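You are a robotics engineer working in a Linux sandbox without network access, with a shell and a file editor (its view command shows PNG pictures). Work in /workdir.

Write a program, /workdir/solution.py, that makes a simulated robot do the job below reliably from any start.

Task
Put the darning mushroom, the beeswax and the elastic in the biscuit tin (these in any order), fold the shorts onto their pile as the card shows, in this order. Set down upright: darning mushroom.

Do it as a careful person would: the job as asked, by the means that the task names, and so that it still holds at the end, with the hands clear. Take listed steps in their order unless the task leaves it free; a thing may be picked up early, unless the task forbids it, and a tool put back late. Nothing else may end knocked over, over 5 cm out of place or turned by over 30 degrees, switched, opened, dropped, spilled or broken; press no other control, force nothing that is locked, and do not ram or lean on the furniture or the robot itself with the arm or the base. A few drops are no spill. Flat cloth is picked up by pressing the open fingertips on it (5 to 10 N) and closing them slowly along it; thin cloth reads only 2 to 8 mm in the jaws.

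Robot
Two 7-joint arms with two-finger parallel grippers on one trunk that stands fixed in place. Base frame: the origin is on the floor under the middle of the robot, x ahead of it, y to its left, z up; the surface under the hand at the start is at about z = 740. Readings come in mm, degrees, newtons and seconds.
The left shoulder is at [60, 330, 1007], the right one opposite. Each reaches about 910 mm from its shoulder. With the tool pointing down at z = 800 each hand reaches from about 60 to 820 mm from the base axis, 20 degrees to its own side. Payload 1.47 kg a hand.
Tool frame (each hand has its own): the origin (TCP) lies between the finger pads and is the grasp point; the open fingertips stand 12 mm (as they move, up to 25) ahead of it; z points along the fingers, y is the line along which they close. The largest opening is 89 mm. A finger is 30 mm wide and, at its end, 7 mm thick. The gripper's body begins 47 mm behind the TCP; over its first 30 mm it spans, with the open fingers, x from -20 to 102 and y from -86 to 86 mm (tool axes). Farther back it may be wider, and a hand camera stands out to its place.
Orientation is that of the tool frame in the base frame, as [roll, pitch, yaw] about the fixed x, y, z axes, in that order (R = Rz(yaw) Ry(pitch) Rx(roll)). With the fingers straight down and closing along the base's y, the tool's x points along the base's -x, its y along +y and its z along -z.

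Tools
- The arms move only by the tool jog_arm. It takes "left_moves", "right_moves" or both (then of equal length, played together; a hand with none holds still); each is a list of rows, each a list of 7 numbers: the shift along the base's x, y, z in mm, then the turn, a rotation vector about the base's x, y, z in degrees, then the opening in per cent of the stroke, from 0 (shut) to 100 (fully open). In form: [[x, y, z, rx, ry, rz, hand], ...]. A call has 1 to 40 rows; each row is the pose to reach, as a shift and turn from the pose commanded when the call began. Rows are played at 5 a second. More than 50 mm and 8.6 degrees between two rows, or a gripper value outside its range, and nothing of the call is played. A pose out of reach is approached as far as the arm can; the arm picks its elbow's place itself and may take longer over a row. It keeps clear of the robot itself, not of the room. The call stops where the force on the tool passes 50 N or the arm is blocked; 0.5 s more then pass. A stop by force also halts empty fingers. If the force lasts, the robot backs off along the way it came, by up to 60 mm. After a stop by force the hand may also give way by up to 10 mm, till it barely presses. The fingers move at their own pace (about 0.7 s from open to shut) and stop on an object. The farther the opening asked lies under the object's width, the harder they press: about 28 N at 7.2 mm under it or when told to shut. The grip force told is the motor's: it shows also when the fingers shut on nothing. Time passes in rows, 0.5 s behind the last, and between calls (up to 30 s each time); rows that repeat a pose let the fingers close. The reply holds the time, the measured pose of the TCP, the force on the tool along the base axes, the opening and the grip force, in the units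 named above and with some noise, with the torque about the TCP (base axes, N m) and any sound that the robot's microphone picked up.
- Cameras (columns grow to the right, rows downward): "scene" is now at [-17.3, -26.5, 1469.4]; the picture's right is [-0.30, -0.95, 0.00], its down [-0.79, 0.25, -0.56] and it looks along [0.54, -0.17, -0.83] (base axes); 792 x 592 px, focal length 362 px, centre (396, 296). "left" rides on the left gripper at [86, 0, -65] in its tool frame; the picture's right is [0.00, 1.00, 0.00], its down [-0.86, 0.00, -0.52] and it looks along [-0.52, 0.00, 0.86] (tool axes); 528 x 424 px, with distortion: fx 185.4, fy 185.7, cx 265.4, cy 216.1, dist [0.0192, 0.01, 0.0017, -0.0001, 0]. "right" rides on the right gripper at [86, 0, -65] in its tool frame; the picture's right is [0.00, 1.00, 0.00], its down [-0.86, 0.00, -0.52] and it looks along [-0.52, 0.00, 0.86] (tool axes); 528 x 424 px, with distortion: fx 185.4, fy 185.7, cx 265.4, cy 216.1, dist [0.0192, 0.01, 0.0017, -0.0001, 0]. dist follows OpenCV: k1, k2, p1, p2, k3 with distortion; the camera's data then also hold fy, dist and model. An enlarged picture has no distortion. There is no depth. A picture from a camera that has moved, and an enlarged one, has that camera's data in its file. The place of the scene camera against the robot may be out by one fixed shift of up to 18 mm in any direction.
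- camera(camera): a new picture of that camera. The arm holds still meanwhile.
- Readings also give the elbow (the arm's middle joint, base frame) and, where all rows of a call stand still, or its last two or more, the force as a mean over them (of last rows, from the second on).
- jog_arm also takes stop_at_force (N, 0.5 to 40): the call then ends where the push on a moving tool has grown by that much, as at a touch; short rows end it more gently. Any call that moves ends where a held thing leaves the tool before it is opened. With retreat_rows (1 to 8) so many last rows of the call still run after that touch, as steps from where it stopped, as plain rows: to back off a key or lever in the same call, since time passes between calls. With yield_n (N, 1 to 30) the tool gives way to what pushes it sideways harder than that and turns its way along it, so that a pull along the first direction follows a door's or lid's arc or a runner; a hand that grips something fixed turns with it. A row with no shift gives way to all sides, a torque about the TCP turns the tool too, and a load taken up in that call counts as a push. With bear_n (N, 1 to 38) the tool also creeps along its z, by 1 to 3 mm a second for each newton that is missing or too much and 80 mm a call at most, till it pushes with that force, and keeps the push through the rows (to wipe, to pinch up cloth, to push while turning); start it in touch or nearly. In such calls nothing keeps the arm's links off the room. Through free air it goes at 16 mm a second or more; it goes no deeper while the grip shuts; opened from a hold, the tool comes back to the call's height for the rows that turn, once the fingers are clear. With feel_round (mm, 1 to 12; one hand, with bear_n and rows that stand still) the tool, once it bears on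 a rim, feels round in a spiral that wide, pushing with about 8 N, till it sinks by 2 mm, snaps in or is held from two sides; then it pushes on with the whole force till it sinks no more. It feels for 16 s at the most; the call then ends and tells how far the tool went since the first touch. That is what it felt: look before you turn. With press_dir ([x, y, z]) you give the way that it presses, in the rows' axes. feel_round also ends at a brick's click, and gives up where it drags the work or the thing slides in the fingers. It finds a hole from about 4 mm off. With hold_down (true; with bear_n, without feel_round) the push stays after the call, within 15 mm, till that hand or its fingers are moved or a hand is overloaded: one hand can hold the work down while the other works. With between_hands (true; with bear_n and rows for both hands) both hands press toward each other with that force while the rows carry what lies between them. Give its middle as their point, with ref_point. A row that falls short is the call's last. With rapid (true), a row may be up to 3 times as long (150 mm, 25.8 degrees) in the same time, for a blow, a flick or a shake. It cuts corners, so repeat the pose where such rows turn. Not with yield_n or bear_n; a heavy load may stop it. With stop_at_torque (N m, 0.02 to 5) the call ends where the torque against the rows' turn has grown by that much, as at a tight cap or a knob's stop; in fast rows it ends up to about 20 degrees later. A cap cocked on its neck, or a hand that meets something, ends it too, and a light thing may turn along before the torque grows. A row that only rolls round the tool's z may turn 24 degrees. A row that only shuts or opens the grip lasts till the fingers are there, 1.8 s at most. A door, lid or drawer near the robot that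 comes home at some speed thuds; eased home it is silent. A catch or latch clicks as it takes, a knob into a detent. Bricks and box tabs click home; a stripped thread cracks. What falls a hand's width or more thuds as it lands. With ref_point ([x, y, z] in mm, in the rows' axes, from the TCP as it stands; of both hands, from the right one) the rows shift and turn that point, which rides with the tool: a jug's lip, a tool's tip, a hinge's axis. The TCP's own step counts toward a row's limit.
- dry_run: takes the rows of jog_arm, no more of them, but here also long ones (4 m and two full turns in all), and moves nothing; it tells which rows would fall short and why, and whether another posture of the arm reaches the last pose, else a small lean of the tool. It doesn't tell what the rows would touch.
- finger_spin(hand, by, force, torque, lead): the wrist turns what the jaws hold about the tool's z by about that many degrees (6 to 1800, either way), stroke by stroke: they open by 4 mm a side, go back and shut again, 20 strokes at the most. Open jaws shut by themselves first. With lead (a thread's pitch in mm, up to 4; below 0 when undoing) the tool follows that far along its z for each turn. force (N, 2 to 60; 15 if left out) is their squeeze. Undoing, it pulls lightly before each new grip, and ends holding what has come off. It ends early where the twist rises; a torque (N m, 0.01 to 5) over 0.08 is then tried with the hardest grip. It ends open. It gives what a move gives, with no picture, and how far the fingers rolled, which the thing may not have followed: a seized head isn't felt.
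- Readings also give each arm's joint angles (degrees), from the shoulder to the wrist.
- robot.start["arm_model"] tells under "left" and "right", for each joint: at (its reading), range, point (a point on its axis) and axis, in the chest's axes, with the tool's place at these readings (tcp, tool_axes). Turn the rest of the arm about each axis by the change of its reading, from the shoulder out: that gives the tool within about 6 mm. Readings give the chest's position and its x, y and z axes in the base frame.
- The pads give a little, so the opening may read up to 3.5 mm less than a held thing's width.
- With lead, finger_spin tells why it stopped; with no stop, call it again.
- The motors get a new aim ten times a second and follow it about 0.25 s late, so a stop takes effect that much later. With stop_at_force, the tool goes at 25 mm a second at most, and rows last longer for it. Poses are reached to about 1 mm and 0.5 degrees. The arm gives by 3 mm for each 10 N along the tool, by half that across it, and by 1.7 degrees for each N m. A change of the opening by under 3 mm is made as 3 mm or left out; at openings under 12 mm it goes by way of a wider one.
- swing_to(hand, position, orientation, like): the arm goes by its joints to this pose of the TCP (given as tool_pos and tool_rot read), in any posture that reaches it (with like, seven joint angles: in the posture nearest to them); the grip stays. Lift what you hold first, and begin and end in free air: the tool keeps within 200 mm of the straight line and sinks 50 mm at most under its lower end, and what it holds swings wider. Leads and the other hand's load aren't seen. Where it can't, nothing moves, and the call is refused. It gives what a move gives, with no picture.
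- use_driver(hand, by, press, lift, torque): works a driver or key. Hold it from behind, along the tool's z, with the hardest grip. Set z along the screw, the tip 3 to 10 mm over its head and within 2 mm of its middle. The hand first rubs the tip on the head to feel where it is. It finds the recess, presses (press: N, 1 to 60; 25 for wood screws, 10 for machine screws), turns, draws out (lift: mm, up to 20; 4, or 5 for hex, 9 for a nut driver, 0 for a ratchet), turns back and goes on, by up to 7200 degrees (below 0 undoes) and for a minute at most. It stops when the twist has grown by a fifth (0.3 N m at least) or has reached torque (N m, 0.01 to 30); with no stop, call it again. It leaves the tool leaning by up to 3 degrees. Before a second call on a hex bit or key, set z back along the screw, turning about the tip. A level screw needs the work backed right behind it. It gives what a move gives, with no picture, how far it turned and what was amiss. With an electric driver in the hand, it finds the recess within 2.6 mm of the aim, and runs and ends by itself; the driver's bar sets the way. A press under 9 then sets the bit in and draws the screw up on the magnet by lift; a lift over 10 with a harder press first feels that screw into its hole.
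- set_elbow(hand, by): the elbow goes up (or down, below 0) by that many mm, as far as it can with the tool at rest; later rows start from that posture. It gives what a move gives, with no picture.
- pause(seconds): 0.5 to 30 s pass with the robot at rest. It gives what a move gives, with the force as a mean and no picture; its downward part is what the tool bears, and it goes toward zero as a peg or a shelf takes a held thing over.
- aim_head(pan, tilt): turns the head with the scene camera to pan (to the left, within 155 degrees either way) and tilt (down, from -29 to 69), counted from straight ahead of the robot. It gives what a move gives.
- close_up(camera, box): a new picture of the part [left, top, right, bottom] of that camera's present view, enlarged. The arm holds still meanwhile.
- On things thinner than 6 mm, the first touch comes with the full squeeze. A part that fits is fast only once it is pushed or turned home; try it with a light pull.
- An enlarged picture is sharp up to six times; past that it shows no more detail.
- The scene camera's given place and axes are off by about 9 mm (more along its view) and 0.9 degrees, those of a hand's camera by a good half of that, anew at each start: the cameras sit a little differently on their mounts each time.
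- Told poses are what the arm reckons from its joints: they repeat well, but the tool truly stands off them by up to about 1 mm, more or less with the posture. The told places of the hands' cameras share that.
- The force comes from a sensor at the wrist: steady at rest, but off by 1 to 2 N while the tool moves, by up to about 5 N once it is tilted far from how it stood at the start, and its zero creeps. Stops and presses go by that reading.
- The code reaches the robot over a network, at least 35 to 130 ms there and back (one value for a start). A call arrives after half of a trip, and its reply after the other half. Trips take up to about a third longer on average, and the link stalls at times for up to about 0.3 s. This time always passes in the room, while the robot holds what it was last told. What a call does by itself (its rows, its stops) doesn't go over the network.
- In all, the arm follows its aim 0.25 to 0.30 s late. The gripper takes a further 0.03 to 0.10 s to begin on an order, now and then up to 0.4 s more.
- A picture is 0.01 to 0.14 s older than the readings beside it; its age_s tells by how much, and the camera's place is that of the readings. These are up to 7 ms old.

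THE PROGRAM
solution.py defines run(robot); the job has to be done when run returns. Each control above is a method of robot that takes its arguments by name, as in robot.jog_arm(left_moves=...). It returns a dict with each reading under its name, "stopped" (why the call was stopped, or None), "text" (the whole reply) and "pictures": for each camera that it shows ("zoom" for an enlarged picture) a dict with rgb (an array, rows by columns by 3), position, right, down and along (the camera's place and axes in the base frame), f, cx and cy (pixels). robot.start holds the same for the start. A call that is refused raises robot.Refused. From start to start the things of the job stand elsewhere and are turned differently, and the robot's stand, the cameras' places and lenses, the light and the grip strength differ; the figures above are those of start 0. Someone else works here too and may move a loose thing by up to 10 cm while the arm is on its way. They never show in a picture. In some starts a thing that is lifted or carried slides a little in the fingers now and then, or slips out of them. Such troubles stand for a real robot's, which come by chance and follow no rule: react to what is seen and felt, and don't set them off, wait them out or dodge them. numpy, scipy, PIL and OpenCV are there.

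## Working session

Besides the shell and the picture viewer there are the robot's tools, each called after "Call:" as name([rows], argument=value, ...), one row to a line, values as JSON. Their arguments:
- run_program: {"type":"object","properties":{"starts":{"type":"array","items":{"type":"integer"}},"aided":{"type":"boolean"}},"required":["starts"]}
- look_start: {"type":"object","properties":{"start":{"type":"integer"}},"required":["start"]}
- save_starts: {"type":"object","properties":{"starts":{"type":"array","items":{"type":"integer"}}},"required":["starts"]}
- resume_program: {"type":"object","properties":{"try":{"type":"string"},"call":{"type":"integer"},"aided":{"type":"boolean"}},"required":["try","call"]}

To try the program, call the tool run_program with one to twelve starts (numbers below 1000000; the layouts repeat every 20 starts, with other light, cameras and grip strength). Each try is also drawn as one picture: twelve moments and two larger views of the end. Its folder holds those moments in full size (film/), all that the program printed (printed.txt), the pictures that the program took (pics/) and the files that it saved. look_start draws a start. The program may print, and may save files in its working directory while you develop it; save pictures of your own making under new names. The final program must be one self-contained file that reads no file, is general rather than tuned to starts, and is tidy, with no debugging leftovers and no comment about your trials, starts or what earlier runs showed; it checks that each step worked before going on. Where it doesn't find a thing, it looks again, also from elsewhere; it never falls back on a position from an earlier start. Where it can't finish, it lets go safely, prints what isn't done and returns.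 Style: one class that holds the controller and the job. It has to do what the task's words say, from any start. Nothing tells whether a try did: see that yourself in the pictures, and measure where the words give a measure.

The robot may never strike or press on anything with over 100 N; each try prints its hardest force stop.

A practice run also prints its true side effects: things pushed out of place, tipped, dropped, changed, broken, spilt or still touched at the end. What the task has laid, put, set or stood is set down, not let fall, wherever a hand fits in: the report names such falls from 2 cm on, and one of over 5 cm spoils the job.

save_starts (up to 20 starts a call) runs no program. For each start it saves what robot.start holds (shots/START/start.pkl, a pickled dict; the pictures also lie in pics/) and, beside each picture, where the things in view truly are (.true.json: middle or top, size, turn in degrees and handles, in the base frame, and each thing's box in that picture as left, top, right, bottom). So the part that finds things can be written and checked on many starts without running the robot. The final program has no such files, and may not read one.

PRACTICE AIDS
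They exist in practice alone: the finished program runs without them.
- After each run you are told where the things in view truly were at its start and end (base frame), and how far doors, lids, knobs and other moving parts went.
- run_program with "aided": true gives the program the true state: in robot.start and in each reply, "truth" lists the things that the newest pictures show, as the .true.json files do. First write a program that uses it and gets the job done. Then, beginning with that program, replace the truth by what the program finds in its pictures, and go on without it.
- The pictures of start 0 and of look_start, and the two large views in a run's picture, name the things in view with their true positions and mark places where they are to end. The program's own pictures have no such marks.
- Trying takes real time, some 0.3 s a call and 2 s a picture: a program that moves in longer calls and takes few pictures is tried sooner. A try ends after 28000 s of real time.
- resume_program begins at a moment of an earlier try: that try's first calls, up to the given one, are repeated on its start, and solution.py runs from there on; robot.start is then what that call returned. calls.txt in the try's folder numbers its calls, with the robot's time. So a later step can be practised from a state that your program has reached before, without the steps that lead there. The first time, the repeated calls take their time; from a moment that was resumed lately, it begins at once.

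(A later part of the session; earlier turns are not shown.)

```bash
cd /workdir && sed -n 1,420p solution.py
```

```text
"""Put the mending things in the biscuit tin, then fold the shorts onto their pile."""
import cv2
import numpy as np
from scipy.ndimage import map_coordinates
from scipy.optimize import least_squares, minimize
from scipy.spatial.transform import Rotation


class Job:
    """Controller and job. Lengths are mm and angles degrees, in the base frame.

    A hand's pose is [x, y, z, yaw, lean_x, lean_y]: the tool points down, is turned by yaw,
    and its fingertips lean toward (lean_x, lean_y) by that vector's length.
    A frame on the table is [x, y, yaw]; on the shorts its origin is the middle of the hem
    line, u runs to the waistband and v to their left.
    """

    class Failed(Exception):
        """A step that could not be done."""

    SIDE = {"left": 1, "right": -1}
    SHOULDER = {"left": np.array([60.0, 330.0, 1007.0]), "right": np.array([60.0, -330.0, 1007.0])}
    REST = {"left": (310, 470, 1010, 60, 0, 0), "right": (310, -600, 1010, -75, 0, 0)}
    SEARCH_LEFT = ((480, 150), (480, 420), (680, 250), (420, -120))
    SEARCH_RIGHT = ((600, -600), (600, -620), (480, -750), (740, -550))
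    DOWN = np.diag([-1.0, 1.0, -1.0])
    STROKE = 88.8
    TIP = 23.0                      # nearly shut fingertips ahead of the TCP
    FIRM = 11.0                     # the least grip force on cloth, in N
    TABLE = 740.0
    PILE_TOP = 768.0
    FOLDED = np.array([210.0, 222.0])
    TIN = np.array([160.0, 140.0])
    TIN_HEIGHT = 35.0
    TIN_FLOOR = 744.0
    HOVER = 840.0                   # the TCP with the fingertips clear of all that stands on the table
    # half: the base as a rounded box (half sides, radius); width: in the jaws;
    # tips: the fingertips' height over the base; home: the place in the tin's frame
    THINGS = {"beeswax": {"half": (18, 12, 2), "width": 28, "tips": 5, "home": (33, 34)},
              "elastic": {"half": (0, 0, 22), "width": 44, "tips": 6, "home": (-42, 12)},
              "darning mushroom": {"half": (0, 0, 27.5), "width": 18, "tips": 29, "home": (25, -26)}}
    # The first fold; the left hand takes the hem's corner and the right one the waist's.
    # inset: the pinch from the cloth's edge; rise: the arc's extra height on the way up;
    # slack: what the arc lacks in width and height on the way down; hinge: its centre, right of the seam;
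    # end: the fingertips' last height; clear: their lift after letting go; lean: at 0, 90, 130 and 180 degrees
    FIRST_FOLD = {"left": {"inset": 3, "rise": 8, "slack": (34, 38), "hinge": -5, "end": 12, "clear": 10,
                           "lean": (0, -35, -35, -24)},
                  "right": {"inset": 1, "rise": -3, "slack": (23, 17), "hinge": 0, "end": 14, "clear": 0,
                            "lean": (0, 0, 12, 20)}}
    # The second fold. pinch: its place from the waistband and from the long fold, in lengths of the shorts;
    # gather: the opening before it; hang: the cloth below the fingertips; end: their last place on the pile
    SECOND_FOLD = {"pinch": (0.56, 0.275), "gather": 80, "hang": 165, "end": (-181, -91, 22)}
    PATS = ((-183, -175, 0), (-188, -105, 0), (-175, -40, 0), (-125, -30, 90), (-55, -30, 90), (-30, -120, 90),
            (-80, -155, 90), (-130, -175, 90), (-130, -95, 90), (-170, -55, 90), (-190, -110, 90), (-172, -178, 90))
    MAP_ORIGIN = np.array([150.0, -1100.0])     # top views: one pixel a mm, columns along x
    MAP_SIZE = (900, 1750)

    def __init__(self, robot):
        self.robot = robot
        self.state = robot.start
        self.grip = {hand: 100.0 for hand in self.SIDE}
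        self.lens = dict(robot.start["pictures"])
        self.mount = {}
        for hand in self.SIDE:
            picture, axes = self.lens[hand], self.tool_axes(hand)
            self.mount[hand] = (axes.T @ (picture["position"] - self.tcp(hand)),
                                axes.T @ self.picture_axes(picture))
        self.camera_error = {camera: np.zeros(6) for camera in self.lens}
        self.places = {}
        self.in_view = []
        self.undone = {}

    # ------------------------------------------------------------------ geometry

    @staticmethod
    def heading(angle):
        return np.array([np.cos(np.radians(angle)), np.sin(np.radians(angle))])

    @staticmethod
    def bearing(vector):
        return np.degrees(np.arctan2(vector[1], vector[0]))

    @classmethod
    def to_base(cls, frame, points):
        axes = np.array([cls.heading(frame[2]), cls.heading(frame[2] + 90)])
        return np.asarray(frame[:2], float) + np.asarray(points, float) @ axes

    @classmethod
    def to_frame(cls, frame, points):
        axes = np.array([cls.heading(frame[2]), cls.heading(frame[2] + 90)])
        return (np.asarray(points, float) - np.asarray(frame[:2], float)) @ axes.T

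    @classmethod
    def axes_of(cls, pose):
        lean = Rotation.from_rotvec([pose[5], -pose[4], 0], degrees=True)
        return (lean * Rotation.from_euler("z", pose[3], degrees=True)).as_matrix() @ cls.DOWN

    @classmethod
    def tip_pose(cls, xy, z, yaw, lean=(0, 0)):
        """The pose that puts the fingertips, rather than the TCP, at the given place."""
        pose = np.array([*xy, z, yaw, *lean], float)
        pose[:3] -= cls.TIP * cls.axes_of(pose)[:, 2]
        return pose

    @staticmethod
    def at_height(pose, z):
        return np.array([pose[0], pose[1], z, *pose[3:]], float)

    def azimuth(self, hand, point):
        return self.bearing(np.asarray(point[:2], float) - self.SHOULDER[hand][:2])

    def wrist_yaw(self, hand, point, yaw, period=180):
        """The equivalent of yaw that keeps the last joint clear of its end at that point."""
        side, azimuth = self.SIDE[hand], self.azimuth(hand, point)
        return azimuth + side * (20 + (side * (yaw - azimuth) - 20) % period)

    def reach_left(self, hand, pose):
        """How much farther the arm could stretch at this pose."""
        along = self.axes_of(pose)[:, 2]
        to_flange = np.asarray(pose[:3], float) - 247 * along - self.SHOULDER[hand]
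        axial = to_flange @ along
        return 649 - np.hypot(axial, np.linalg.norm(to_flange - axial * along) - 76)

    def lean_to_reach(self, hand, pose, direction=None, spare=25):
        """The least lean toward direction (else away from the shoulder) that reaches the pose."""
        toward = self.heading(self.azimuth(hand, pose) if direction is None else direction)
        for angle in range(0, 46, 3):
            if self.reach_left(hand, [*pose[:4], *(angle * toward)]) >= spare:
                break
        return angle * toward

    # ------------------------------------------------------------------ motion

    def tcp(self, hand):
        return np.array(self.state[hand + "_tool_pos"], float)

    def tool_axes(self, hand):
        return Rotation.from_euler("xyz", self.state[hand + "_tool_rot"], degrees=True).as_matrix()

    def opening(self, hand):
        return self.state[hand + "_opening"]

    def pose(self, hand):
        place, axes = self.tcp(hand), self.tool_axes(hand)
        along = axes[:, 2]
        lean = np.degrees(np.arccos(min(1.0, -along[2]))) * self.heading(self.bearing(along))
        yaw = self.bearing((self.axes_of([0, 0, 0, 0, *lean]) @ self.DOWN).T @ -axes[:, 0])
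        near = self.azimuth(hand, place) + self.SIDE[hand] * (self.state[hand + "_joint angles"][6] + 180)
        return np.array([*place, near + (yaw - near + 180) % 360 - 180, *lean])

    def arrived(self, hand, pose):
        turn = Rotation.from_matrix(self.axes_of(pose) @ self.tool_axes(hand).T).magnitude()
        return np.linalg.norm(self.tcp(hand) - pose[:3]) < 14 and np.degrees(turn) < 5

    def rows(self, hand, poses, grips):
        place, axes = self.tcp(hand), self.tool_axes(hand)
        return [[*(pose[:3] - place).tolist(),
                 *Rotation.from_matrix(self.axes_of(pose) @ axes.T).as_rotvec(degrees=True).tolist(),
                 float(grip)] for pose, grip in zip(poses, grips)]

    def move(self, ways, step=40, **options):
        """Lead the hands together through {hand: poses}. Tells whether all of them arrived."""
        ways = {hand: np.vstack([self.pose(hand), way]) for hand, way in ways.items()}
        legs = np.max([np.maximum(np.linalg.norm(np.diff(way[:, :3], axis=0), axis=1) / step,
                                  np.linalg.norm(np.diff(way[:, 3:], axis=0), axis=1) / 7.5)
                       for way in ways.values()], axis=0)
        knots = np.concatenate([[0], np.cumsum(np.maximum(1, np.ceil(legs)))])
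        ticks = np.arange(1, knots[-1] + 1)
        paths = {hand: np.column_stack([np.interp(ticks, knots, column) for column in way.T])
                 for hand, way in ways.items()}
        first = 0
        while first < len(ticks):
            turns = np.max([np.linalg.norm(path[first:first + 40, 3:] - path[first, 3:], axis=1)
                            for path in paths.values()], axis=0)
            last = first + int(np.argmax(np.append(turns > 150, True)))
            self.state = self.robot.jog_arm(
                **{hand + "_moves": self.rows(hand, path[first:last], [self.grip[hand]] * 40)
                   for hand, path in paths.items()}, **options)
            if (self.state["stopped"] or "out of reach" in self.state["text"]
                    or not all(self.arrived(hand, path[last - 1]) for hand, path in paths.items())):
                return False
            first = last
        return True

    def go(self, hand, *poses, step=40):
        """Move one hand through free air. A stop that isn't by force is only a pause."""
        if self.move({hand: poses}, step):
            return
        blocked = np.linalg.norm(self.state[hand + "_contact_force"]) > 15
        if blocked or not (self.state["stopped"] and self.move({hand: poses[-1:]}, step)):
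            raise self.Failed(f"the {hand} hand did not get to {np.round(poses[-1][:3])}")

    def swing(self, hand, pose, elbow_out=False):
        """Go to a pose high over the table, with the elbow up (or out) and the wrist unwound."""
        side, azimuth = self.SIDE[hand], self.azimuth(hand, pose)
        posture = [-side * azimuth, 10, 0, 110, 0, 60, side * (pose[3] - azimuth) - 180]
        if elbow_out:
            posture[:3] = posture[0] - 85, 40, 85 * side
        orientation = Rotation.from_matrix(self.axes_of(pose)).as_euler("xyz", degrees=True)
        try:
            self.state = self.robot.swing_to(hand=hand, position=[float(c) for c in pose[:3]],
                                             orientation=orientation.tolist(),
                                             like=[float(a) for a in posture])
        except self.robot.Refused:
            self.go(hand, np.array(pose, float))

    def rise(self, hand, z):
        pose = self.pose(hand)
        if pose[2] < z - 5:
            self.move({hand: [self.at_height(pose, z)]})
        if self.state["stopped"] and self.tcp(hand)[2] < z - 5:
            self.move({hand: [self.at_height(pose, z)]})

    def rest(self, hand):
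        if not self.arrived(hand, np.array(self.REST[hand], float)):
            self.rise(hand, self.TABLE + 200)
            self.swing(hand, self.REST[hand])

    def set_fingers(self, widths, rows=1, **options):
        """Open or shut the hands {hand: width} where they stand, evenly over so many rows."""
        moves = {}
        for hand, width in widths.items():
            target = float(np.clip(100 * width / self.STROKE, 0, 100))
            grips = np.linspace(self.grip[hand], target, rows + 1)[1:].tolist() + [target]
            moves[hand + "_moves"] = [[0.0] * 6 + [grip] for grip in grips]
            self.grip[hand] = target
        self.state = self.robot.jog_arm(**moves, **options)

    def touch_down(self, hand, z, force=3, step=5):
        """Lower the hand toward the height z until it touches. Tells whether it did."""
        self.move({hand: [self.at_height(self.pose(hand), z)]}, step, stop_at_force=force)
        return bool(self.state["stopped"])

    # ------------------------------------------------------------------ cameras

    @staticmethod
    def picture_axes(picture):
        return np.column_stack([picture["right"], picture["down"], picture["along"]])

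    def projection(self, view, error=None):
        """The 3 x 4 matrix of an undistorted view, corrected by its camera's mounting error."""
        error = self.camera_error[view["camera"]] if error is None else error
        axes = self.picture_axes(view)
        place = view["position"] + axes @ error[:3]
        axes = axes @ Rotation.from_rotvec(error[3:], degrees=True).as_matrix()
        lens = np.array([[view["f"], 0, view["cx"] - 0.5], [0, view["f"], view["cy"] - 0.5], [0, 0, 1]])
        return lens @ np.column_stack([axes.T, -axes.T @ place])

    def project(self, view, points, error=None):
        matrix = self.projection(view, error)
        image = np.asarray(points, float) @ matrix[:, :3].T + matrix[:, 3]
        return image[..., :2] / np.maximum(image[..., 2:], 1e-3)

    def look(self, camera, xy, radius):
        """An enlarged view of the table round xy."""
        lens = dict(self.lens[camera], camera=camera)
        if camera in self.mount:
            axes = self.tool_axes(camera)
            lens["position"] = self.tcp(camera) + axes @ self.mount[camera][0]
            lens["right"], lens["down"], lens["along"] = (axes @ self.mount[camera][1]).T
        rim = [[*(xy + radius * self.heading(angle)), z]
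               for angle in range(0, 360, 20) for z in (self.TABLE, self.TABLE + 40)]
        pixels, size = self.project(lens, rim), np.array(lens["rgb"].shape[1::-1])
        low = np.clip(pixels.min(axis=0), 0, size - 40)
        high = np.clip(pixels.max(axis=0), low + 40, size)
        reply = self.robot.close_up(camera=camera, box=[int(edge) for edge in (*low, *high)])
        view = dict(reply["pictures"]["zoom"], camera=camera)
        self.balance(view, xy, radius)
        return view

    def look_from_above(self, hand, xy, radius, height, turn=35):
        """Bring the hand's camera over xy, as near as the arm allows, and look.

        The hand is turned inward by turn from the direction in which the arm points.
        """
        outward = self.heading(self.azimuth(hand, xy))
        yaw = self.bearing(outward) + self.SIDE[hand] * turn
        for short in range(0, 600, 10):
            pose = np.array([0, 0, 0, yaw, *(min(short / 5, 32) * outward - 16 * self.heading(yaw))])
            camera = np.append(xy - 0.1 * height * self.heading(yaw) - short * outward, self.TABLE + height)
            pose[:3] = camera - self.axes_of(pose) @ self.mount[hand][0]
            if self.reach_left(hand, pose) >= 25:
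                break
        self.rise(hand, min(pose[2], self.TABLE + 170))
        if self.opening(hand) < 85:
            self.set_fingers({hand: self.STROKE})
        self.swing(hand, pose)
        return self.look(hand, xy, radius)

    def top_view(self, view, z, image=None):
        """The view as seen from straight above, true to scale at the height z."""
        matrix = self.projection(view)
        plane = np.column_stack([matrix[:, 0], matrix[:, 1], matrix @ [*self.MAP_ORIGIN, z, 1]])
        top = cv2.warpPerspective(view["colour"] if image is None else image, plane, self.MAP_SIZE,
                                  flags=cv2.INTER_LINEAR | cv2.WARP_INVERSE_MAP)
        depth = np.add.outer(plane[2, 1] * np.arange(self.MAP_SIZE[1]), plane[2, 0] * np.arange(self.MAP_SIZE[0]))
        top[depth + plane[2, 2] < 1] = 0
        return top

    def disc(self, xy, radius):
        mask = np.zeros(self.MAP_SIZE[::-1], np.uint8)
        cv2.circle(mask, [int(c) for c in xy - self.MAP_ORIGIN], int(radius), 1, -1)
        return mask > 0

    def balance(self, view, xy, radius):
        """Give the view its colours relative to the table top's, which becomes (1, 1, 1)."""
        rgb = cv2.GaussianBlur(np.asarray(view["rgb"], np.float32), (0, 0), 0.7)
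        samples = self.top_view(view, self.TABLE, rgb)[self.disc(xy, radius)][::7]
        samples = samples[samples[:, 1] > 0]
        if len(samples) < 100:
            samples = rgb.reshape(-1, 3)
        bright = samples[samples[:, 1] >= 0.7 * np.percentile(samples[:, 1], 90)]
        view["colour"] = rgb / np.maximum(np.median(bright, axis=0), 1)

    @staticmethod
    def redness(colour):
        """1 on the red cloth, 0 on the table."""
        red, green, blue = np.moveaxis(colour, -1, 0)
        level = np.clip(((red - green) / (red + green + 0.05) - 0.1) / 0.2, 0, 1)
        return level * (blue > 0.95 * green)

    def blobs(self, mask, least):
        """Outlines (base xy) of a top view mask's patches of at least that area, largest first."""
        mask = cv2.morphologyEx(mask.astype(np.uint8), cv2.MORPH_OPEN, np.ones((3, 3), np.uint8))
        contours = cv2.findContours(mask, cv2.RETR_EXTERNAL, cv2.CHAIN_APPROX_NONE)[0]
        contours = sorted((c for c in contours if cv2.contourArea(c) >= least), key=cv2.contourArea, reverse=True)
        return [(c[:, 0] + self.MAP_ORIGIN).astype(np.float32) for c in contours]

    @staticmethod
    def centroid(outline):
        moments = cv2.moments(np.asarray(outline, np.float32))
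        return np.array([moments["m10"], moments["m01"]]) / moments["m00"]

    def fit_cameras(self, views, marks):
        """Find each camera's mounting error from the cloth corners that the views share.

        The marks are corners in the top view of the first view.
        """
        z, half, search = self.TABLE + 4, 22, 45
        tops = [self.top_view(view, z, self.redness(view["colour"]) + 1) for view in views]
        sightings = []
        for index, mark in enumerate(marks):
            column, row = (mark - self.MAP_ORIGIN).astype(int)
            patch = cv2.getRectSubPix(tops[0], (2 * half + 1,) * 2, (float(column), float(row)))
            for view, top in zip(views, tops):
                window = cv2.getRectSubPix(top, (2 * (half + search) + 1,) * 2, (float(column), float(row)))
                misfit, _, place, _ = cv2.minMaxLoc(cv2.matchTemplate(window, patch, cv2.TM_SQDIFF))
                if misfit < 0.025 * patch.size:
                    sightings.append((index, view, self.project(view, [*(mark + place - search), z])))
        cameras = list(self.camera_error)
        spread = np.array([[14] * 3 + [0.8] * 3 if camera == "scene" else [4] * 3 + [0.45] * 3
                           for camera in cameras])

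        def misfits(unknown):
            errors, points = unknown[:18].reshape(3, 6), unknown[18:].reshape(-1, 3)
            terms = [(errors / spread).ravel(), (points[:, 2] - z) / 1.5, (points[:, :2] - marks).ravel() / 100]
            for index, view, pixel in sightings:
                seen = self.project(view, points[index], errors[cameras.index(view["camera"])])
                distance = (points[index] - view["position"]) @ view["along"]
                terms.append((seen - pixel) * distance / view["f"] / 0.8)
            return np.concatenate(terms)

        start = np.concatenate([np.zeros(18), np.column_stack([marks, np.full(len(marks), z)]).ravel()])
        solution = least_squares(misfits, start, loss="soft_l1", f_scale=2.0, max_nfev=40).x
        for camera, error in zip(cameras, solution[:18].reshape(3, 6)):
            if sum(view["camera"] == camera for _, view, _ in sightings) >= 4:
                self.camera_error[camera] = error

    def garment_frame(self, outline):
        """The frame of spread-out shorts, and their outline in it."""
        corners = cv2.boxPoints(cv2.minAreaRect(outline))
        sides = sorted(zip(corners, np.roll(corners, -1, axis=0)), key=lambda s: -np.linalg.norm(s[1] - s[0]))

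        def gap(side):
            return -sum(cv2.pointPolygonTest(outline, corner.tolist(), True) for corner in side)

        first, second = min(sides[:2], key=gap)
        middle = (first + second) / 2
        frame = np.array([*middle, self.bearing(corners.mean(axis=0) - middle)])
        for _ in range(2):
            shape = self.to_frame(frame, outline)
            hem = shape[(shape[:, 0] < 12) & (abs(shape[:, 1]) > 60) & (abs(shape[:, 1]) < 0.85 * shape[:, 1].max())]
            slope, offset = np.polyfit(hem[:, 1], hem[:, 0], 1)
            sideways = self.centroid(shape)[1]
            frame = np.array([*self.to_base(frame, [offset, sideways]), frame[2] - np.degrees(np.arctan(slope))])
        return frame, self.to_frame(frame, outline)

    def leg_marks(self, outline):
        """The hems' corners, the crotch and the outer bends of the legs."""
        frame, shape = self.garment_frame(outline)
        marks = []
        for side in (1, -1):
            u, v = shape[:, 0], side * shape[:, 1]
            marks += [np.argmax(v - u), np.argmin(np.where(v > 0, u + v, np.inf)),
                      np.argmax(np.where(u < 0.45 * u.max(), v + 0.4 * u, -np.inf))]
        marks.append(np.argmax(np.where((abs(v) < 30) & (u < 0.7 * u.max()), u, -np.inf)))
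        return outline[marks].astype(float)

    def cloth_outlines(self, view, z):
        """The outlines of the pieces of red cloth that lie wholly in the view, largest first."""
        size = np.array(view["rgb"].shape[1::-1])
        return [outline for outline in self.blobs(self.redness(self.top_view(view, z)) > 0.5, 15000)
                if (abs(self.project(view, np.insert(outline, 2, z, axis=1)) - size / 2) < size / 2 - 3).all()]

    def cloth_near(self, view, xy, z):
        """The outline of the red cloth at xy or near it, else None."""
        near = [(cv2.pointPolygonTest(outline, np.asarray(xy).tolist(), True), outline)
                for outline in self.cloth_outlines(view, z)]
        inside, outline = max(near, key=lambda pair: pair[0], default=(-np.inf, None))
        return outline if inside > -100 else None

    def cloth_from_above(self, xy, z, radius, height, turn):
        """The right hand's view of the cloth at xy, and the cloth's outline."""
        for wider, other_turn in ((0, turn), (70, 45), (140, 120)):
            view = self.look_from_above("right", xy, radius + wider, height + wider / 2, other_turn)
            outline = self.cloth_near(view, xy, z)
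            if outline is not None:
                return view, outline
        raise self.Failed(f"no cloth is to be seen near {np.round(xy)}")
```

```bash
cd /workdir && sed -n 420,740p solution.py
```

```text
    def find_shorts(self):
        """The head's view of the spread shorts, and their outline. The hands get out of the way first."""
        for hand in self.SIDE:
            self.rest(hand)
        for pan in (None, -10, -40, 20):
            if pan is not None:
                self.state = self.robot.aim_head(pan=pan, tilt=55)
                self.lens["scene"] = self.robot.camera(camera="scene")["pictures"]["scene"]
            outlines = self.cloth_outlines(self.look("scene", np.array([580.0, -200.0]), 650), self.TABLE)
            if outlines and cv2.contourArea(outlines[0]) > 90000:
                middle = self.centroid(outlines[0])
                view = self.look("scene", middle, 360)
                outline = self.cloth_near(view, middle, self.TABLE + 4)
                if outline is not None:
                    return view, outline
        raise self.Failed("no spread-out shorts are to be seen")

    def calibrate(self):
        """Look at the spread shorts with all three cameras and bring these into agreement."""
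        view, outline = self.find_shorts()
        views, marks = [view], self.leg_marks(outline)
        for hand in self.SIDE:
            for height, turn in ((380, 40), (290, 150)):
                views.append(self.look_from_above(hand, marks.mean(axis=0), 270, height, turn))
            self.rest(hand)
        self.fit_cameras(views, marks)
        return self.cloth_near(view, marks.mean(axis=0), self.TABLE + 4)

    # ------------------------------------------------------------------ finding the small things

    def patches(self, view, mask, heights, least, most):
        """For each patch of a view's mask, its outlines as laid on the level planes at these heights."""
        mask = cv2.morphologyEx(mask.astype(np.uint8), cv2.MORPH_OPEN, np.ones((3, 3), np.uint8))
        matrix = self.projection(view)
        planes = [np.linalg.inv(np.column_stack([matrix[:, :2], matrix @ [0, 0, z, 1]])) for z in heights]
        for contour in cv2.findContours(mask, cv2.RETR_EXTERNAL, cv2.CHAIN_APPROX_NONE)[0]:
            outlines = [cv2.perspectiveTransform(contour.astype(np.float32), plane)[:, 0] for plane in planes]
            if least < cv2.contourArea(outlines[0]) < most:
                yield outlines

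    @staticmethod
    def block(outlines, size):
        """The misfit and frame of an upright block, from its outline as laid on its base and on its top."""
        area, base = cv2.intersectConvexConvex(*(cv2.convexHull(outline) for outline in outlines))
        if area < 0.4 * np.prod(size):
            return np.inf, None
        middle, sides, angle = cv2.minAreaRect(base)
        return abs(np.sort(sides) / np.sort(size) - 1).max(), np.array([*middle, angle + 90 * (sides[0] < sides[1])])

    def blocks(self, view, mask, floor, height, size):
        """(misfit, frame) for each patch that may be an upright block, with u along its longer side."""
        patches = self.patches(view, mask, (floor + 1, floor + height - 1), 0.5 * np.prod(size), 4 * np.prod(size))
        return [fit for fit in (self.block(outlines, size) for outlines in patches) if fit[0] < 0.2]

    def rounds(self, view, mask, z, radius):
        """(misfit, frame) for the largest circle in each patch."""
        for outline, in self.patches(view, mask, [z], 1.5 * radius ** 2, 7 * radius ** 2):
            corner = outline.min(axis=0) - 2
            filled = np.zeros(np.ceil(4 * (np.ptp(outline, axis=0) + 4)).astype(int)[::-1], np.uint8)
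            cv2.fillPoly(filled, [np.round(4 * (outline - corner)).astype(np.int32)], 1)
            depth = cv2.distanceTransform(filled, cv2.DIST_L2, 5) / 4
            middle = corner + np.argwhere(depth > 0.9 * depth.max()).mean(axis=0)[::-1] / 4
            yield abs(depth.max() / radius - 1), np.array([*middle, 0])

    def ring(self, view, image, xy, radius, z):
        """The image's values on a level circle."""
        pixels = self.project(view, [[*(xy + radius * self.heading(angle)), z] for angle in range(0, 360, 15)])
        return map_coordinates(image, pixels.T[::-1], order=1, mode="nearest")

    @staticmethod
    def tin_colour(view):
        red, green, blue = np.moveaxis(view["colour"] + 0.02, -1, 0)
        return (blue > 1.45 * red) & (blue > 1.25 * green)

    def spot(self, name, view, floor=TABLE):
        """The frame of the named thing, standing on that floor, if the view shows it."""
        red, green, blue = np.moveaxis(view["colour"] + 0.02, -1, 0)
        if name == "tin":
            found = [(3 * misfit, frame) for misfit, frame
                     in self.blocks(view, self.tin_colour(view), floor, self.TIN_HEIGHT, self.TIN)]
        elif name == "beeswax":
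            yellow = (green > 1.55 * blue) & (red < 1.5 * green) & (red > 0.2)
            found = [(misfit, frame) for misfit, frame in self.blocks(view, yellow, floor, 20, (40, 28))
                     if np.median(self.ring(view, red, frame[:2], 10, floor + 20)) > 0.7]
        elif name == "darning mushroom":
            wood = (red > 1.33 * blue) & (green > 1.15 * blue) & (red < 1.4 * green) & (red > 0.25)
            found = [(misfit, frame) for misfit, frame in self.rounds(view, wood, floor + 16, 27.5)
                     if np.median(self.ring(view, green / blue, frame[:2], 20, floor + 16)) < 1.6
                     and np.median(self.ring(view, red, frame[:2], 20, floor + 16)) > 0.55]
        else:
            warmth = np.log(red / blue)
            found = [(misfit / 2, frame) for level in (0.04, 0.12)
                     for misfit, frame in self.rounds(view, (warmth > level) & (red > 0.6), floor + 25, 8.5)
                     if np.median(self.ring(view, blue, frame[:2], 16, floor + 25)) > 0.88
                     and self.ring(view, warmth, frame[:2], 16, floor + 25).max() < 0.04]
        misfit, frame = min(found, key=lambda candidate: candidate[0], default=(1, None))
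        return frame if misfit < 0.2 else None

    def note(self, view):
        """Take down the places of the tin and the things that the view shows. Gives their names."""
        self.in_view = []
        for name in ("tin", *self.THINGS):
            frame = self.spot(name, view)
            if frame is not None and name != "tin" and self.in_tin(frame):
                frame = self.spot(name, view, self.TIN_FLOOR)
            if frame is not None:
                before = self.places.get(name, frame)[2]
                frame[2] = before + (frame[2] - before + 90) % 180 - 90
                self.places[name] = frame
                self.in_view.append(name)
        return self.in_view

    def in_tin(self, frame):
        return "tin" in self.places and all(abs(self.to_frame(self.places["tin"], frame[:2])) < self.TIN / 2 - 10)

    def locate(self, name):
        """Look for a thing from above: where it was last seen, then all over the table's left part."""
        known = [(self.places[key][:2], 200, 270) for key in dict.fromkeys((name, "tin")) if key in self.places]
        for xy, radius, height in known + [(np.array(xy), 280, 360) for xy in self.SEARCH_LEFT]:
            if name in self.note(self.look_from_above("left", xy, radius, height)):
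                return
        self.places.pop(name, None)
        raise self.Failed(f"the {name} is not to be seen" + " standing upright" * (name == "darning mushroom"))

    # ------------------------------------------------------------------ filling the tin

    def box_distance(self, frame, half, points):
        """The signed distances of points from a rounded box."""
        beyond = abs(self.to_frame(frame, points)) - half[:2]
        return np.linalg.norm(np.maximum(beyond, 0), axis=1) + np.minimum(beyond.max(axis=1), 0) - half[2]

    def room(self, name, points):
        """How far the points keep from the tin's wall and from the things other than the named one."""
        gaps = [abs(self.box_distance(self.places["tin"], (*(self.TIN / 2 - 11), 8), points)) - 3]
        gaps += [self.box_distance(self.places[other], thing["half"], points)
                 for other, thing in self.THINGS.items() if other != name and other in self.places]
        return np.min(gaps)

    def finger_points(self, xy, yaw, opening):
        return self.to_base([*xy, yaw], [(u, side * (opening / 2 + v)) for u in (-15, 0, 15)
                                         for v in (0, 6, 12) for side in (1, -1)])

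    def hand_pose(self, xy, z, yaw):
        """The left hand's pose with its fingertips at that place, leaning only as its reach demands."""
        yaw = self.wrist_yaw("left", xy, yaw)
        return self.tip_pose(xy, z, yaw, self.lean_to_reach("left", self.tip_pose(xy, self.TABLE + 75, yaw), spare=8))

    def plan_grasp(self, name, shorts):
        """The pose, the thing's width and the opening that leave the fingers most room."""
        thing, frame = self.THINGS[name], self.places[name]
        easiest = self.azimuth("left", frame) + 70
        if name == "beeswax":
            ways = [(frame[2], 28, 0), (frame[2] + 90, 40, 3)]
        else:
            ways = [(easiest + turn, thing["width"], abs(turn) / 60) for turn in range(-90, 90, 10)]

        def merit(option):
            yaw, width, cost, slack = option
            points = self.finger_points(frame[:2], yaw, width + slack)
            cloth = min(-cv2.pointPolygonTest(shorts, point.tolist(), True) for point in points)
            return min(self.room(name, points), max(cloth, -4) + 4, 12) - cost + slack / 5

        yaw, width, _, slack = max(((*way, slack) for way in ways for slack in (24, 16, 10)), key=merit)
        floor = self.TIN_FLOOR if self.in_tin(frame) else self.TABLE
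        return self.hand_pose(frame[:2], floor + thing["tips"], yaw), width, width + slack

    def hover(self, name, shorts):
        """Bring the open hand over the thing. Gives the plan of the grasp."""
        grasp, width, opening = self.plan_grasp(name, shorts)
        self.grip["left"] = 100 * opening / self.STROKE
        self.rise("left", self.HOVER)
        self.go("left", self.at_height(grasp, self.HOVER))
        return grasp, width, opening

    def pick(self, name, shorts):
        """Grasp the thing, if it still stands where it was seen. Gives its width in the jaws, else None."""
        before = self.places[name][:2]
        self.hover(name, shorts)
        if name not in self.note(self.look("left", before, 150)) or np.linalg.norm(self.places[name][:2] - before) > 12:
            return None
        grasp, width, opening = self.hover(name, shorts)
        if not self.touch_down("left", grasp[2], force=4):
            self.set_fingers({"left": 0}, rows=3)
            if width - 6 < self.opening("left") < width + 4:
                return width
            self.set_fingers({"left": opening})
        self.rise("left", self.HOVER)
        return None

    def plan_place(self, name, width, wanted):
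        """The hand's pose for setting the thing down in the tin, with room round it."""
        thing, tin = self.THINGS[name], self.places["tin"]
        rim = [np.sign(self.heading(angle)) * thing["half"][:2] + thing["half"][2] * self.heading(angle)
               for angle in range(5, 360, 15)]

        def merit(option):
            xy, yaw = self.to_base(tin, option[:2]), tin[2] + option[2]
            body = self.to_base([*xy, yaw + 90 * (width != thing["width"])], rim)
            room = self.room(name, np.vstack([body, xy, self.finger_points(xy, yaw, width + 10)]))
            stretch = min(0, self.reach_left("left", self.tip_pose(xy, self.TABLE + 75, 0)) - 8)
            return min(room, wanted) - np.linalg.norm(np.subtract(option[:2], thing["home"])) / 30 + stretch / 8

        options = ((u, v, turn) for u in range(-48, 49, 4) for v in range(-36, 37, 4) for turn in (0, 90))
        u, v, turn = max(options, key=merit)
        return self.hand_pose(self.to_base(tin, (u, v)), self.TIN_FLOOR + thing["tips"], tin[2] + turn)

    def holds(self, width):
        return self.opening("left") > width - 8

    def carry(self, name, goal, width):
        """Carry the thing just over the tin's rim, round the mushroom, to above the goal."""
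        z = self.TABLE + self.TIN_HEIGHT + 12 + self.THINGS[name]["tips"] + self.TIP
        start, goal = self.at_height(self.pose("left"), z), self.at_height(goal, z)
        way = [start, goal]
        if name != "darning mushroom" and "darning mushroom" in self.places:
            stretch = np.array([*start[:2], self.bearing(goal - start)])
            u, v = self.to_frame(stretch, self.places["darning mushroom"][:2])
            if 0 < u < np.linalg.norm(goal[:2] - start[:2]) and abs(v) < 70:
                aside = self.to_base(stretch, [u, v - np.copysign(90, v)])
                way.insert(1, np.array([*aside, *((start + goal)[2:] / 2)]))
        for pose in way:
            if self.holds(width):
                self.go("left", pose, step=20)

    def place(self, name, width):
        """Take the held thing to the tin and set it down on its floor. It may slip out on the way."""
        for room in (10, 14, 18):
            goal = self.plan_place(name, width, room)
            self.carry(name, goal, width)
            if self.holds(width) and self.follow_tin():
                goal = self.plan_place(name, width, room)
                self.carry(name, goal, width)
            if self.holds(width) and not self.touch_down("left", goal[2] + 14):
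                self.touch_down("left", goal[2] - 14, force=2.5, step=1.5)
            if not self.holds(width) or self.tcp("left")[2] < goal[2] + 15:
                break
        if self.holds(width):
            self.set_fingers({"left": width + 12}, rows=2)
        self.rise("left", self.HOVER)
        self.grip["left"] = 100

    def tin_past_hand(self, camera):
        """The misfit and frame of the tin, from the pieces of it that show past the hand."""
        xy = self.places["tin"][:2]
        view = self.look(camera, xy, 230)
        heights = (self.TABLE + 1, self.TABLE + self.TIN_HEIGHT - 1)
        pieces = [outlines for outlines in self.patches(view, self.tin_colour(view), heights, 40, 1e5)
                  if np.linalg.norm(outlines[1] - xy, axis=1).max() < 240]
        return self.block([np.vstack(level) for level in zip(*pieces)], self.TIN) if pieces else (np.inf, None)

    def follow_tin(self):
        """Tell whether the tin has been moved. If so, take down its new place and those of the things in it."""
        tin = self.places["tin"]
        misfit, frame = self.tin_past_hand("left")
        if misfit > 0.13:
            misfit, frame = self.tin_past_hand("scene")
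        if misfit > 0.13:
            return False
        frame[2] = tin[2] + (frame[2] - tin[2] + 90) % 180 - 90
        if np.linalg.norm(frame - tin) < 12:
            return False
        for name in self.THINGS:
            if name in self.places and self.in_tin(self.places[name]):
                inside = self.to_frame(tin, self.places[name][:2])
                self.places[name] = np.array([*self.to_base(frame, inside), self.places[name][2] + frame[2] - tin[2]])
        self.places["tin"] = frame
        return True

    def stow(self, name, shorts):
        """Put a thing in the tin, and see that it stands there."""
        if name in self.in_view and self.in_tin(self.places[name]):
            return
        for _ in range(7):
            self.locate(name)
            if self.in_tin(self.places[name]):
                return
            width = self.pick(name, shorts)
            if width:
                self.place(name, width)
                self.places[name] = self.pose("left")[[0, 1, 3]]
        raise self.Failed(f"the {name} did not get into the tin")

    # ------------------------------------------------------------------ leg on leg

    def squeeze_anew(self, hands):
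        """Jaws that were slowed by the gathering cloth grip weakly: ease them off a little and shut them again."""
        if hands:
            self.set_fingers({hand: self.opening(hand) + 1 for hand in hands})
            self.set_fingers(dict.fromkeys(hands, 0))

    def pinch(self, poses, width, force, least):
        """Press the open fingertips {hand: pose} on the cloth and close them slowly along it.

        Tells whether each hand then holds at least that thickness; if not, they let go again.
        """
        for hand in poses:
            self.grip[hand] = 100 * width / self.STROKE
        if not self.move({hand: [self.at_height(pose, pose[2] + above) for above in (70, 22)]
                          for hand, pose in poses.items()}):
            raise self.Failed("the hands did not get over the cloth")
        if all(self.touch_down(hand, pose[2] - 15) for hand, pose in poses.items()):
            self.set_fingers(dict.fromkeys(poses, 0), rows=8, bear_n=force, press_dir=[0, 0, -1])
            self.set_fingers(dict.fromkeys(poses, 0))
            for _ in range(3):
                self.squeeze_anew([hand for hand in poses if self.state[hand + "_gripper_force"] < self.FIRM])
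            if all(self.opening(hand) >= least for hand in poses):
                return True
            self.set_fingers(dict.fromkeys(poses, width), rows=6)
        for hand in poses:
            self.rise(hand, self.TABLE + 110)
        return False

    def lies_as_seen(self, hand, outline):
        """Tell from a hand's camera that no cloth has come out over this outline."""
        outside = np.ones(self.MAP_SIZE[::-1], np.uint8)
        cv2.fillPoly(outside, [(outline - self.MAP_ORIGIN).astype(np.int32)], 0)
        away = cv2.distanceTransform(outside, cv2.DIST_L2, 5)
        red = self.redness(self.top_view(self.look(hand, self.centroid(outline), 300), self.TABLE + 8)) > 0.5
        return np.count_nonzero(red & (away > 12) & (away < 40) & self.disc(self.tcp(hand)[:2], 300)) < 1200
```

```bash
cd /workdir && sed -n 740,1020p solution.py
```

```text
    def fit_outline(self, view, shape, guess, shift, turn):
        """The frame near guess that lays the right half of the spread shorts' shape on the cloth's edge."""
        tangents = np.roll(shape, -5, axis=0) - np.roll(shape, 5, axis=0)
        normals = tangents[:, ::-1] * [1, -1] / np.linalg.norm(tangents, axis=1, keepdims=True)
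        normals *= np.sign(cv2.contourArea(shape.astype(np.float32), True))
        points, normals = (values[shape[:, 1] < -30][::6] for values in (shape, normals))

        def score(frame, image, gap):
            inside, outside = (self.to_base(frame, points + side * gap * normals) - self.MAP_ORIGIN for side in (-1, 1))
            return np.mean(np.maximum(0, map_coordinates(image, inside.T[::-1], order=1)
                                      - map_coordinates(image, outside.T[::-1], order=1)))

        field = self.redness(self.top_view(view, self.TABLE + 5))
        coarse, fine = (cv2.GaussianBlur(field, (0, 0), sigma) for sigma in (3.5, 2))
        steps = np.arange(-shift, shift + 1, 5)
        best = max((guess + (dx, dy, angle) for dx in steps for dy in steps for angle in range(-turn, turn + 1, 2)),
                   key=lambda frame: score(frame, coarse, 6))
        fit = minimize(lambda frame: -score(frame, fine, 2.5), best, method="Nelder-Mead",
                       options={"initial_simplex": best + np.vstack([np.zeros(3), np.diag([3, 3, 1])]), "xatol": 0.1})
        return fit.x if score(fit.x, field, 5) > 0.2 else guess

    @staticmethod
    def length(shape):
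        """The shorts' length from the hems to the waistband's middle."""
        return shape[abs(shape[:, 1]) < 40, 0].max()

    def left_corners(self, shape):
        """For each hand, its place (u, v) on the shorts' left edge; short of the waistband, which keeps a crease."""
        places = {"left": 30, "right": self.length(shape) - 57}
        return {hand: (u, abs(shape[abs(shape[:, 0] - u) < 4, 1]).max()) for hand, u in places.items()}

    def take_left_edge(self):
        """Pinch the spread shorts at both left corners. Gives their frame and shape."""
        for deeper in (0, 4, 8):
            outline = self.find_shorts()[1]
            frame, shape = self.garment_frame(outline)
            pinches = {}
            for hand, (u, v) in self.left_corners(shape).items():
                xy = self.to_base(frame, [u, v - self.FIRST_FOLD[hand]["inset"] - deeper])
                lean = self.lean_to_reach(hand, self.tip_pose(xy, self.TABLE + 73, frame[2]), frame[2], spare=45)
                pinches[hand] = self.tip_pose(xy, self.TABLE + 3, frame[2], lean)
                above = self.at_height(pinches[hand], self.TABLE + 170)
                above[0] -= 40 * (hand == "right")
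                self.swing(hand, above, elbow_out=hand == "left")
            if self.lies_as_seen("left", outline) and self.pinch(pinches, 45, force=7, least=1.2):
                return frame, shape
        raise self.Failed("the shorts' left corners could not be taken")

    def working_place(self, frame, length):
        """Where to draw the shorts, so that both arms reach over their right half; short of the tin."""
        waist = self.to_base(frame, [length, 0])
        waist += [np.clip(760 - waist[0], -85, -25), np.clip(-60 - waist[1], 30, 230)]
        goal = np.array([*(waist - length * self.heading(-14)), -14])
        if "tin" in self.places:
            corners = self.to_base(self.places["tin"], self.TIN / 2 * [[1, 1], [1, -1], [-1, 1], [-1, -1]])
            goal[:2] = self.to_base(goal, [0, min(0, self.to_frame(goal, corners)[:, 1].min() - 15)])
        return goal

    def fold_leg_on_leg(self):
        """Lift the left edge, draw the shorts along by it and lay it over. Gives their frame and spread shape."""
        frame, shape = self.take_left_edge()
        corners, length, yaw = self.left_corners(shape), self.length(shape), frame[2]

        def held(hand, axis, angle, v, height):
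            """The hand's pose with its fingertips at v and height, the left half turned by angle."""
            xy = self.to_base(axis, [corners[hand][0], v])
            sideways = np.interp(angle, [0, 90, 130, 180], self.FIRST_FOLD[hand]["lean"]) * self.heading(axis[2] + 90)
            for forward in range(0, 46, 3):
                pose = self.tip_pose(xy, self.TABLE + 4 + height, yaw, sideways + forward * self.heading(axis[2]))
                if self.reach_left(hand, pose) >= 25:
                    break
            return pose

        def rising(hand, axis, angle):
            radius = corners[hand][1] - 14
            return held(hand, axis, angle, *(self.heading(angle) * (radius, radius + self.FIRST_FOLD[hand]["rise"])))

        def falling(hand, axis, angle):
            arc = self.FIRST_FOLD[hand]
            v, height = self.heading(angle) * (corners[hand][1] - np.add(arc["slack"], (arc["hinge"], 0)))
            return held(hand, axis, angle, v - arc["hinge"], max(height, arc["end"]))

        goal = self.working_place(frame, length)
        start = np.array([*self.to_base(frame, [0, 15]), frame[2]])
        stages = ((15, 0.15), (30, 0.4), (45, 0.7), (58, 0.95), (72, 1), (90, 1))
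        self.move_cloth({hand: [rising(hand, start + part * (goal - start), angle) for angle, part in stages]
                         for hand in corners}, step=25)
        view = self.look("scene", self.to_base(goal, [length / 2, -110]), 280)
        frame = self.fit_outline(view, shape, goal + [0, -25, 6], 55, 12)
        self.move_cloth({hand: [rising(hand, frame, 86)] + [falling(hand, frame, angle) for angle in range(90, 181, 15)]
                         for hand in corners}, step=20)
        self.set_fingers(dict.fromkeys(corners, 30), rows=3)
        outward = np.append(45 * self.heading(frame[2] - 90), np.zeros(4))
        freed = {hand: self.pose(hand) + [0, 0, self.FIRST_FOLD[hand]["clear"], 0, 0, 0] for hand in corners}
        self.move({hand: [pose, pose + outward] for hand, pose in freed.items()}, step=20)
        for hand in ("right", "left"):
            self.rise(hand, self.TABLE + 110)
        self.go("left", self.pose("left") + [0, 150, 100, 0, 0, 0])
        self.rest("left")
        return frame, shape

    def move_cloth(self, ways, step):
        """Lead the hands that hold the shorts through {hand: poses}, and check that they still do."""
        arrived = self.move(ways, step)
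        if any(self.opening(hand) < 0.8 for hand in ways):
            raise self.Failed("the shorts slipped out of the fingers")
        if not arrived:
            raise self.Failed("the hands were stopped on their way with the shorts")

    # ------------------------------------------------------------------ hems in behind, onto the pile

    def pile_frame(self, outline):
        """The frame of folded shorts, at the waistband's corner on the long fold, and their outline in it."""
        corners = cv2.boxPoints(cv2.minAreaRect(outline))
        notch = min(corners, key=lambda corner: cv2.pointPolygonTest(outline, corner.tolist(), True))
        yaw = self.bearing(notch - corners.mean(axis=0)) + 45
        sides = [self.bearing(side) for side in corners - np.roll(corners, 1, axis=0)]
        frame = np.array([*corners.mean(axis=0), max(sides, key=lambda side: np.cos(np.radians(side - yaw)))])
        for _ in range(3):
            u, v = self.to_frame(frame, outline).T
            fold = (v > v.max() - 25) & (u > u.min() + 30) & (u < u.max() - 30)
            frame[2] += np.degrees(np.arctan(np.polyfit(u[fold], v[fold], 1)[0]))
        shape = self.to_frame(frame, outline)
        frame[:2] = self.to_base(frame, (shape.min(axis=0) + shape.max(axis=0) + self.FOLDED) / 2)
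        return frame, self.to_frame(frame, outline)

    def find_pile(self, shorts):
        """The pile's frame and shape. The halved shorts, with their middle at shorts, are passed over."""
        for index, xy in enumerate(np.array(self.SEARCH_RIGHT, float)):
            view = self.look_from_above("right", xy, 360, 400) if index else self.look("scene", xy, 450)
            for outline in self.cloth_outlines(view, self.PILE_TOP):
                middle = self.centroid(outline)
                if 30000 < cv2.contourArea(outline) < 70000 and np.linalg.norm(middle - shorts) > 220:
                    return self.pile_frame(self.cloth_from_above(middle, self.PILE_TOP, 220, 330, 90)[1])
        raise self.Failed("the pile is not to be seen")

    def halved_middle(self, frame, shape):
        return self.to_base(frame, self.centroid(shape[shape[:, 1] < 0]))

    def measure_halved(self, frame, shape):
        """The frame of the halved shorts at the place where they are to be taken, and their outline."""
        length, middle = self.length(shape), self.halved_middle(frame, shape)
        view, outline = self.cloth_from_above(middle, self.TABLE + 12, 270, 400, 110)
        frame = self.fit_outline(view, shape, frame + [*(self.centroid(outline) - middle), 0], 25, 6)
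        u, v = self.to_frame(frame, outline).T
        if abs(np.ptp(u) - length) > 45 or abs(np.ptp(v) - np.ptp(shape[:, 1]) / 2) > 45:
            raise self.Failed("the legs do not lie on each other")
        seam = np.median(v[(abs(u - 0.68 * length) < 0.2 * length) & (v > v.max() - 65)])
        waist = np.median(u[(u > u.max() - 25) & (abs(v + 65) < 35)])
        hem = np.median(u[(u < u.min() + 25) & (abs(v + 130) < 70)])
        place = np.array([waist, seam]) - (waist - hem) * np.array(self.SECOND_FOLD["pinch"])
        return np.array([*self.to_base(frame, place), frame[2]]), outline

    def take_middle(self, frame, shape, turn):
        """Pinch all layers of the halved shorts on the line of the second fold, with the hand turned so."""
        for wider in (0, 4, 8):
            place, outline = self.measure_halved(frame, shape)
            pinch = self.tip_pose(place[:2], self.TABLE + 8, place[2] + turn)
            self.swing("right", self.at_height(pinch, self.TABLE + 150))
            if (self.lies_as_seen("right", outline)
                    and self.pinch({"right": pinch}, self.SECOND_FOLD["gather"] + wider, force=8, least=5.5)):
                return pinch
        raise self.Failed("the halved shorts could not be taken")

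    def fold_onto_pile(self, frame, shape, pile):
        """Lift the halved shorts by the line of the second fold and lay them on the pile, hems underneath.

        The laying starts beyond the pile (over) and to the right (aside), so that the hanging legs are
        drawn out flat. The more the hand must lean there, the farther right it starts and the sooner it comes in.
        """
        hang, (end_u, end_v, last) = self.SECOND_FOLD["hang"], self.SECOND_FOLD["end"]
        turn = self.wrist_yaw("right", self.to_base(pile, [0, -100]), pile[2] - 90) - pile[2]

        def held(u, aside, height, lean):
            """The hand's pose over the pile, leaning toward the waistband that much or as its reach demands."""
            xy = self.to_base(pile, [u, end_v - aside])
            for forward in range(int(lean), 66, 2):
                pose = self.tip_pose(xy, self.PILE_TOP + height, pile[2] + turn, forward * self.heading(pile[2]))
                if self.reach_left("right", pose) >= 12:
                    break
            return pose

        for over in range(60, -1, -5):
            lean = np.hypot(*held(over, 50, hang + 40, 0)[4:])
            if lean < 61:
                break
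        aside, span = 32 + lean * (over + 10) / 100, min(over - end_u, hang + 20)
        inward = (5, max(55, 90 - lean))
        arc = [held(over - span * np.sin(np.radians(angle)), np.interp(angle, inward, [aside, 0]),
                    max(hang * np.cos(np.radians(angle)), last), np.interp(angle, [0, 60], [0, 42]))
               for angle in range(0, 91, 10)]
        pinch = self.take_middle(frame, shape, turn)
        self.move_cloth({"right": [self.at_height(pinch, self.PILE_TOP + hang + 60)]}, step=20)
        self.move_cloth({"right": [held(over, aside, hang + 40, 0)]}, step=25)
        self.state = self.robot.pause(seconds=2)
        self.move_cloth({"right": arc + [held(end_u, 0, last, 42)]}, step=15)
        self.set_fingers({"right": 25}, rows=3)
        back = self.pose("right") - np.append(45 * self.tool_axes("right")[:, 2], np.zeros(3))
        self.go("right", back, self.at_height(back, back[2] + 60), step=20)
        self.rise("right", self.PILE_TOP + 130)

    def pat_down(self, pile):
        """Press the folded shorts lightly, at spots (u, v, the hand's turn) round their edges and in the middle."""
        self.grip["right"] = 45
        for index, (u, v, turn) in enumerate(self.PATS):
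            xy = self.to_base(pile, [u, v])
            pose = self.tip_pose(xy, self.PILE_TOP + 50, self.wrist_yaw("right", xy, pile[2] + turn))
            pose = self.tip_pose(xy, self.PILE_TOP + 50, pose[3], self.lean_to_reach("right", pose))
            if index == 0:
                self.swing("right", self.at_height(pose, pose[2] + 60))
            self.go("right", pose)
            self.touch_down("right", pose[2] - 55, force=6)
            self.rise("right", pose[2])

    def check_pile(self, pile, pile_shape):
        """See that the folded shorts keep within the pile's edges."""
        middle = self.to_base(pile, -self.FOLDED / 2)
        shape = self.to_frame(pile, self.cloth_from_above(middle, self.PILE_TOP + 15, 220, 370, 90)[1])
        beyond = max(*(shape.max(axis=0) - pile_shape.max(axis=0)), *(pile_shape.min(axis=0) - shape.min(axis=0)))
        if beyond > 15:
            raise self.Failed(f"they stick out over the pile by {beyond:.0f} mm")

    # ------------------------------------------------------------------ the job

    def let_go(self):
        """Set down what the hands hold, open them and take them out of the way."""
        holding = [hand for hand in self.SIDE if self.grip[hand] == 0]
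        for hand in holding:
            if self.opening(hand) > 0.8:
                self.touch_down(hand, self.TABLE)
            self.set_fingers({hand: self.opening(hand) + 20}, rows=3)
        for hand in self.SIDE:
            self.rest(hand)

    def attempt(self, task, step, *arguments):
        """Give the step's result. Where it fails in any way, let go and take down that the task isn't done."""
        try:
            return step(*arguments)
        except Exception as trouble:
            self.undone[task] = trouble
            self.clear_hands()
            return None

    def clear_hands(self):
        try:
            self.let_go()
        except (self.Failed, self.robot.Refused) as trouble:
            self.undone["clearing the hands"] = trouble

    def find_tin(self):
        """Bring the cameras into agreement and find the tin. Gives the shorts' outline."""
        shorts = self.calibrate()
        self.note(self.look("scene", self.centroid(shorts) + [-30, 400], 380))
        self.locate("tin")
        return shorts

    def fold_shorts(self):
        frame, shape = self.fold_leg_on_leg()
        self.rest("right")
        pile, pile_shape = self.find_pile(self.halved_middle(frame, shape))
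        self.fold_onto_pile(frame, shape, pile)
        self.pat_down(pile)
        self.check_pile(pile, pile_shape)

    def run(self):
        shorts = self.attempt("filling the tin", self.find_tin)
        if shorts is not None:
            for name in 2 * list(self.THINGS):
                self.undone.pop(f"putting the {name} in the tin", None)
                self.attempt(f"putting the {name} in the tin", self.stow, name, shorts)
        self.attempt("folding the shorts onto their pile", self.fold_shorts)
        self.clear_hands()
        for task, trouble in self.undone.items():
            print(f"Not done: {task} ({trouble}).")
        if not self.undone:
            print("Done: the things are in the tin and the shorts lie folded on their pile.")


def run(robot):
    Job(robot).run()
```

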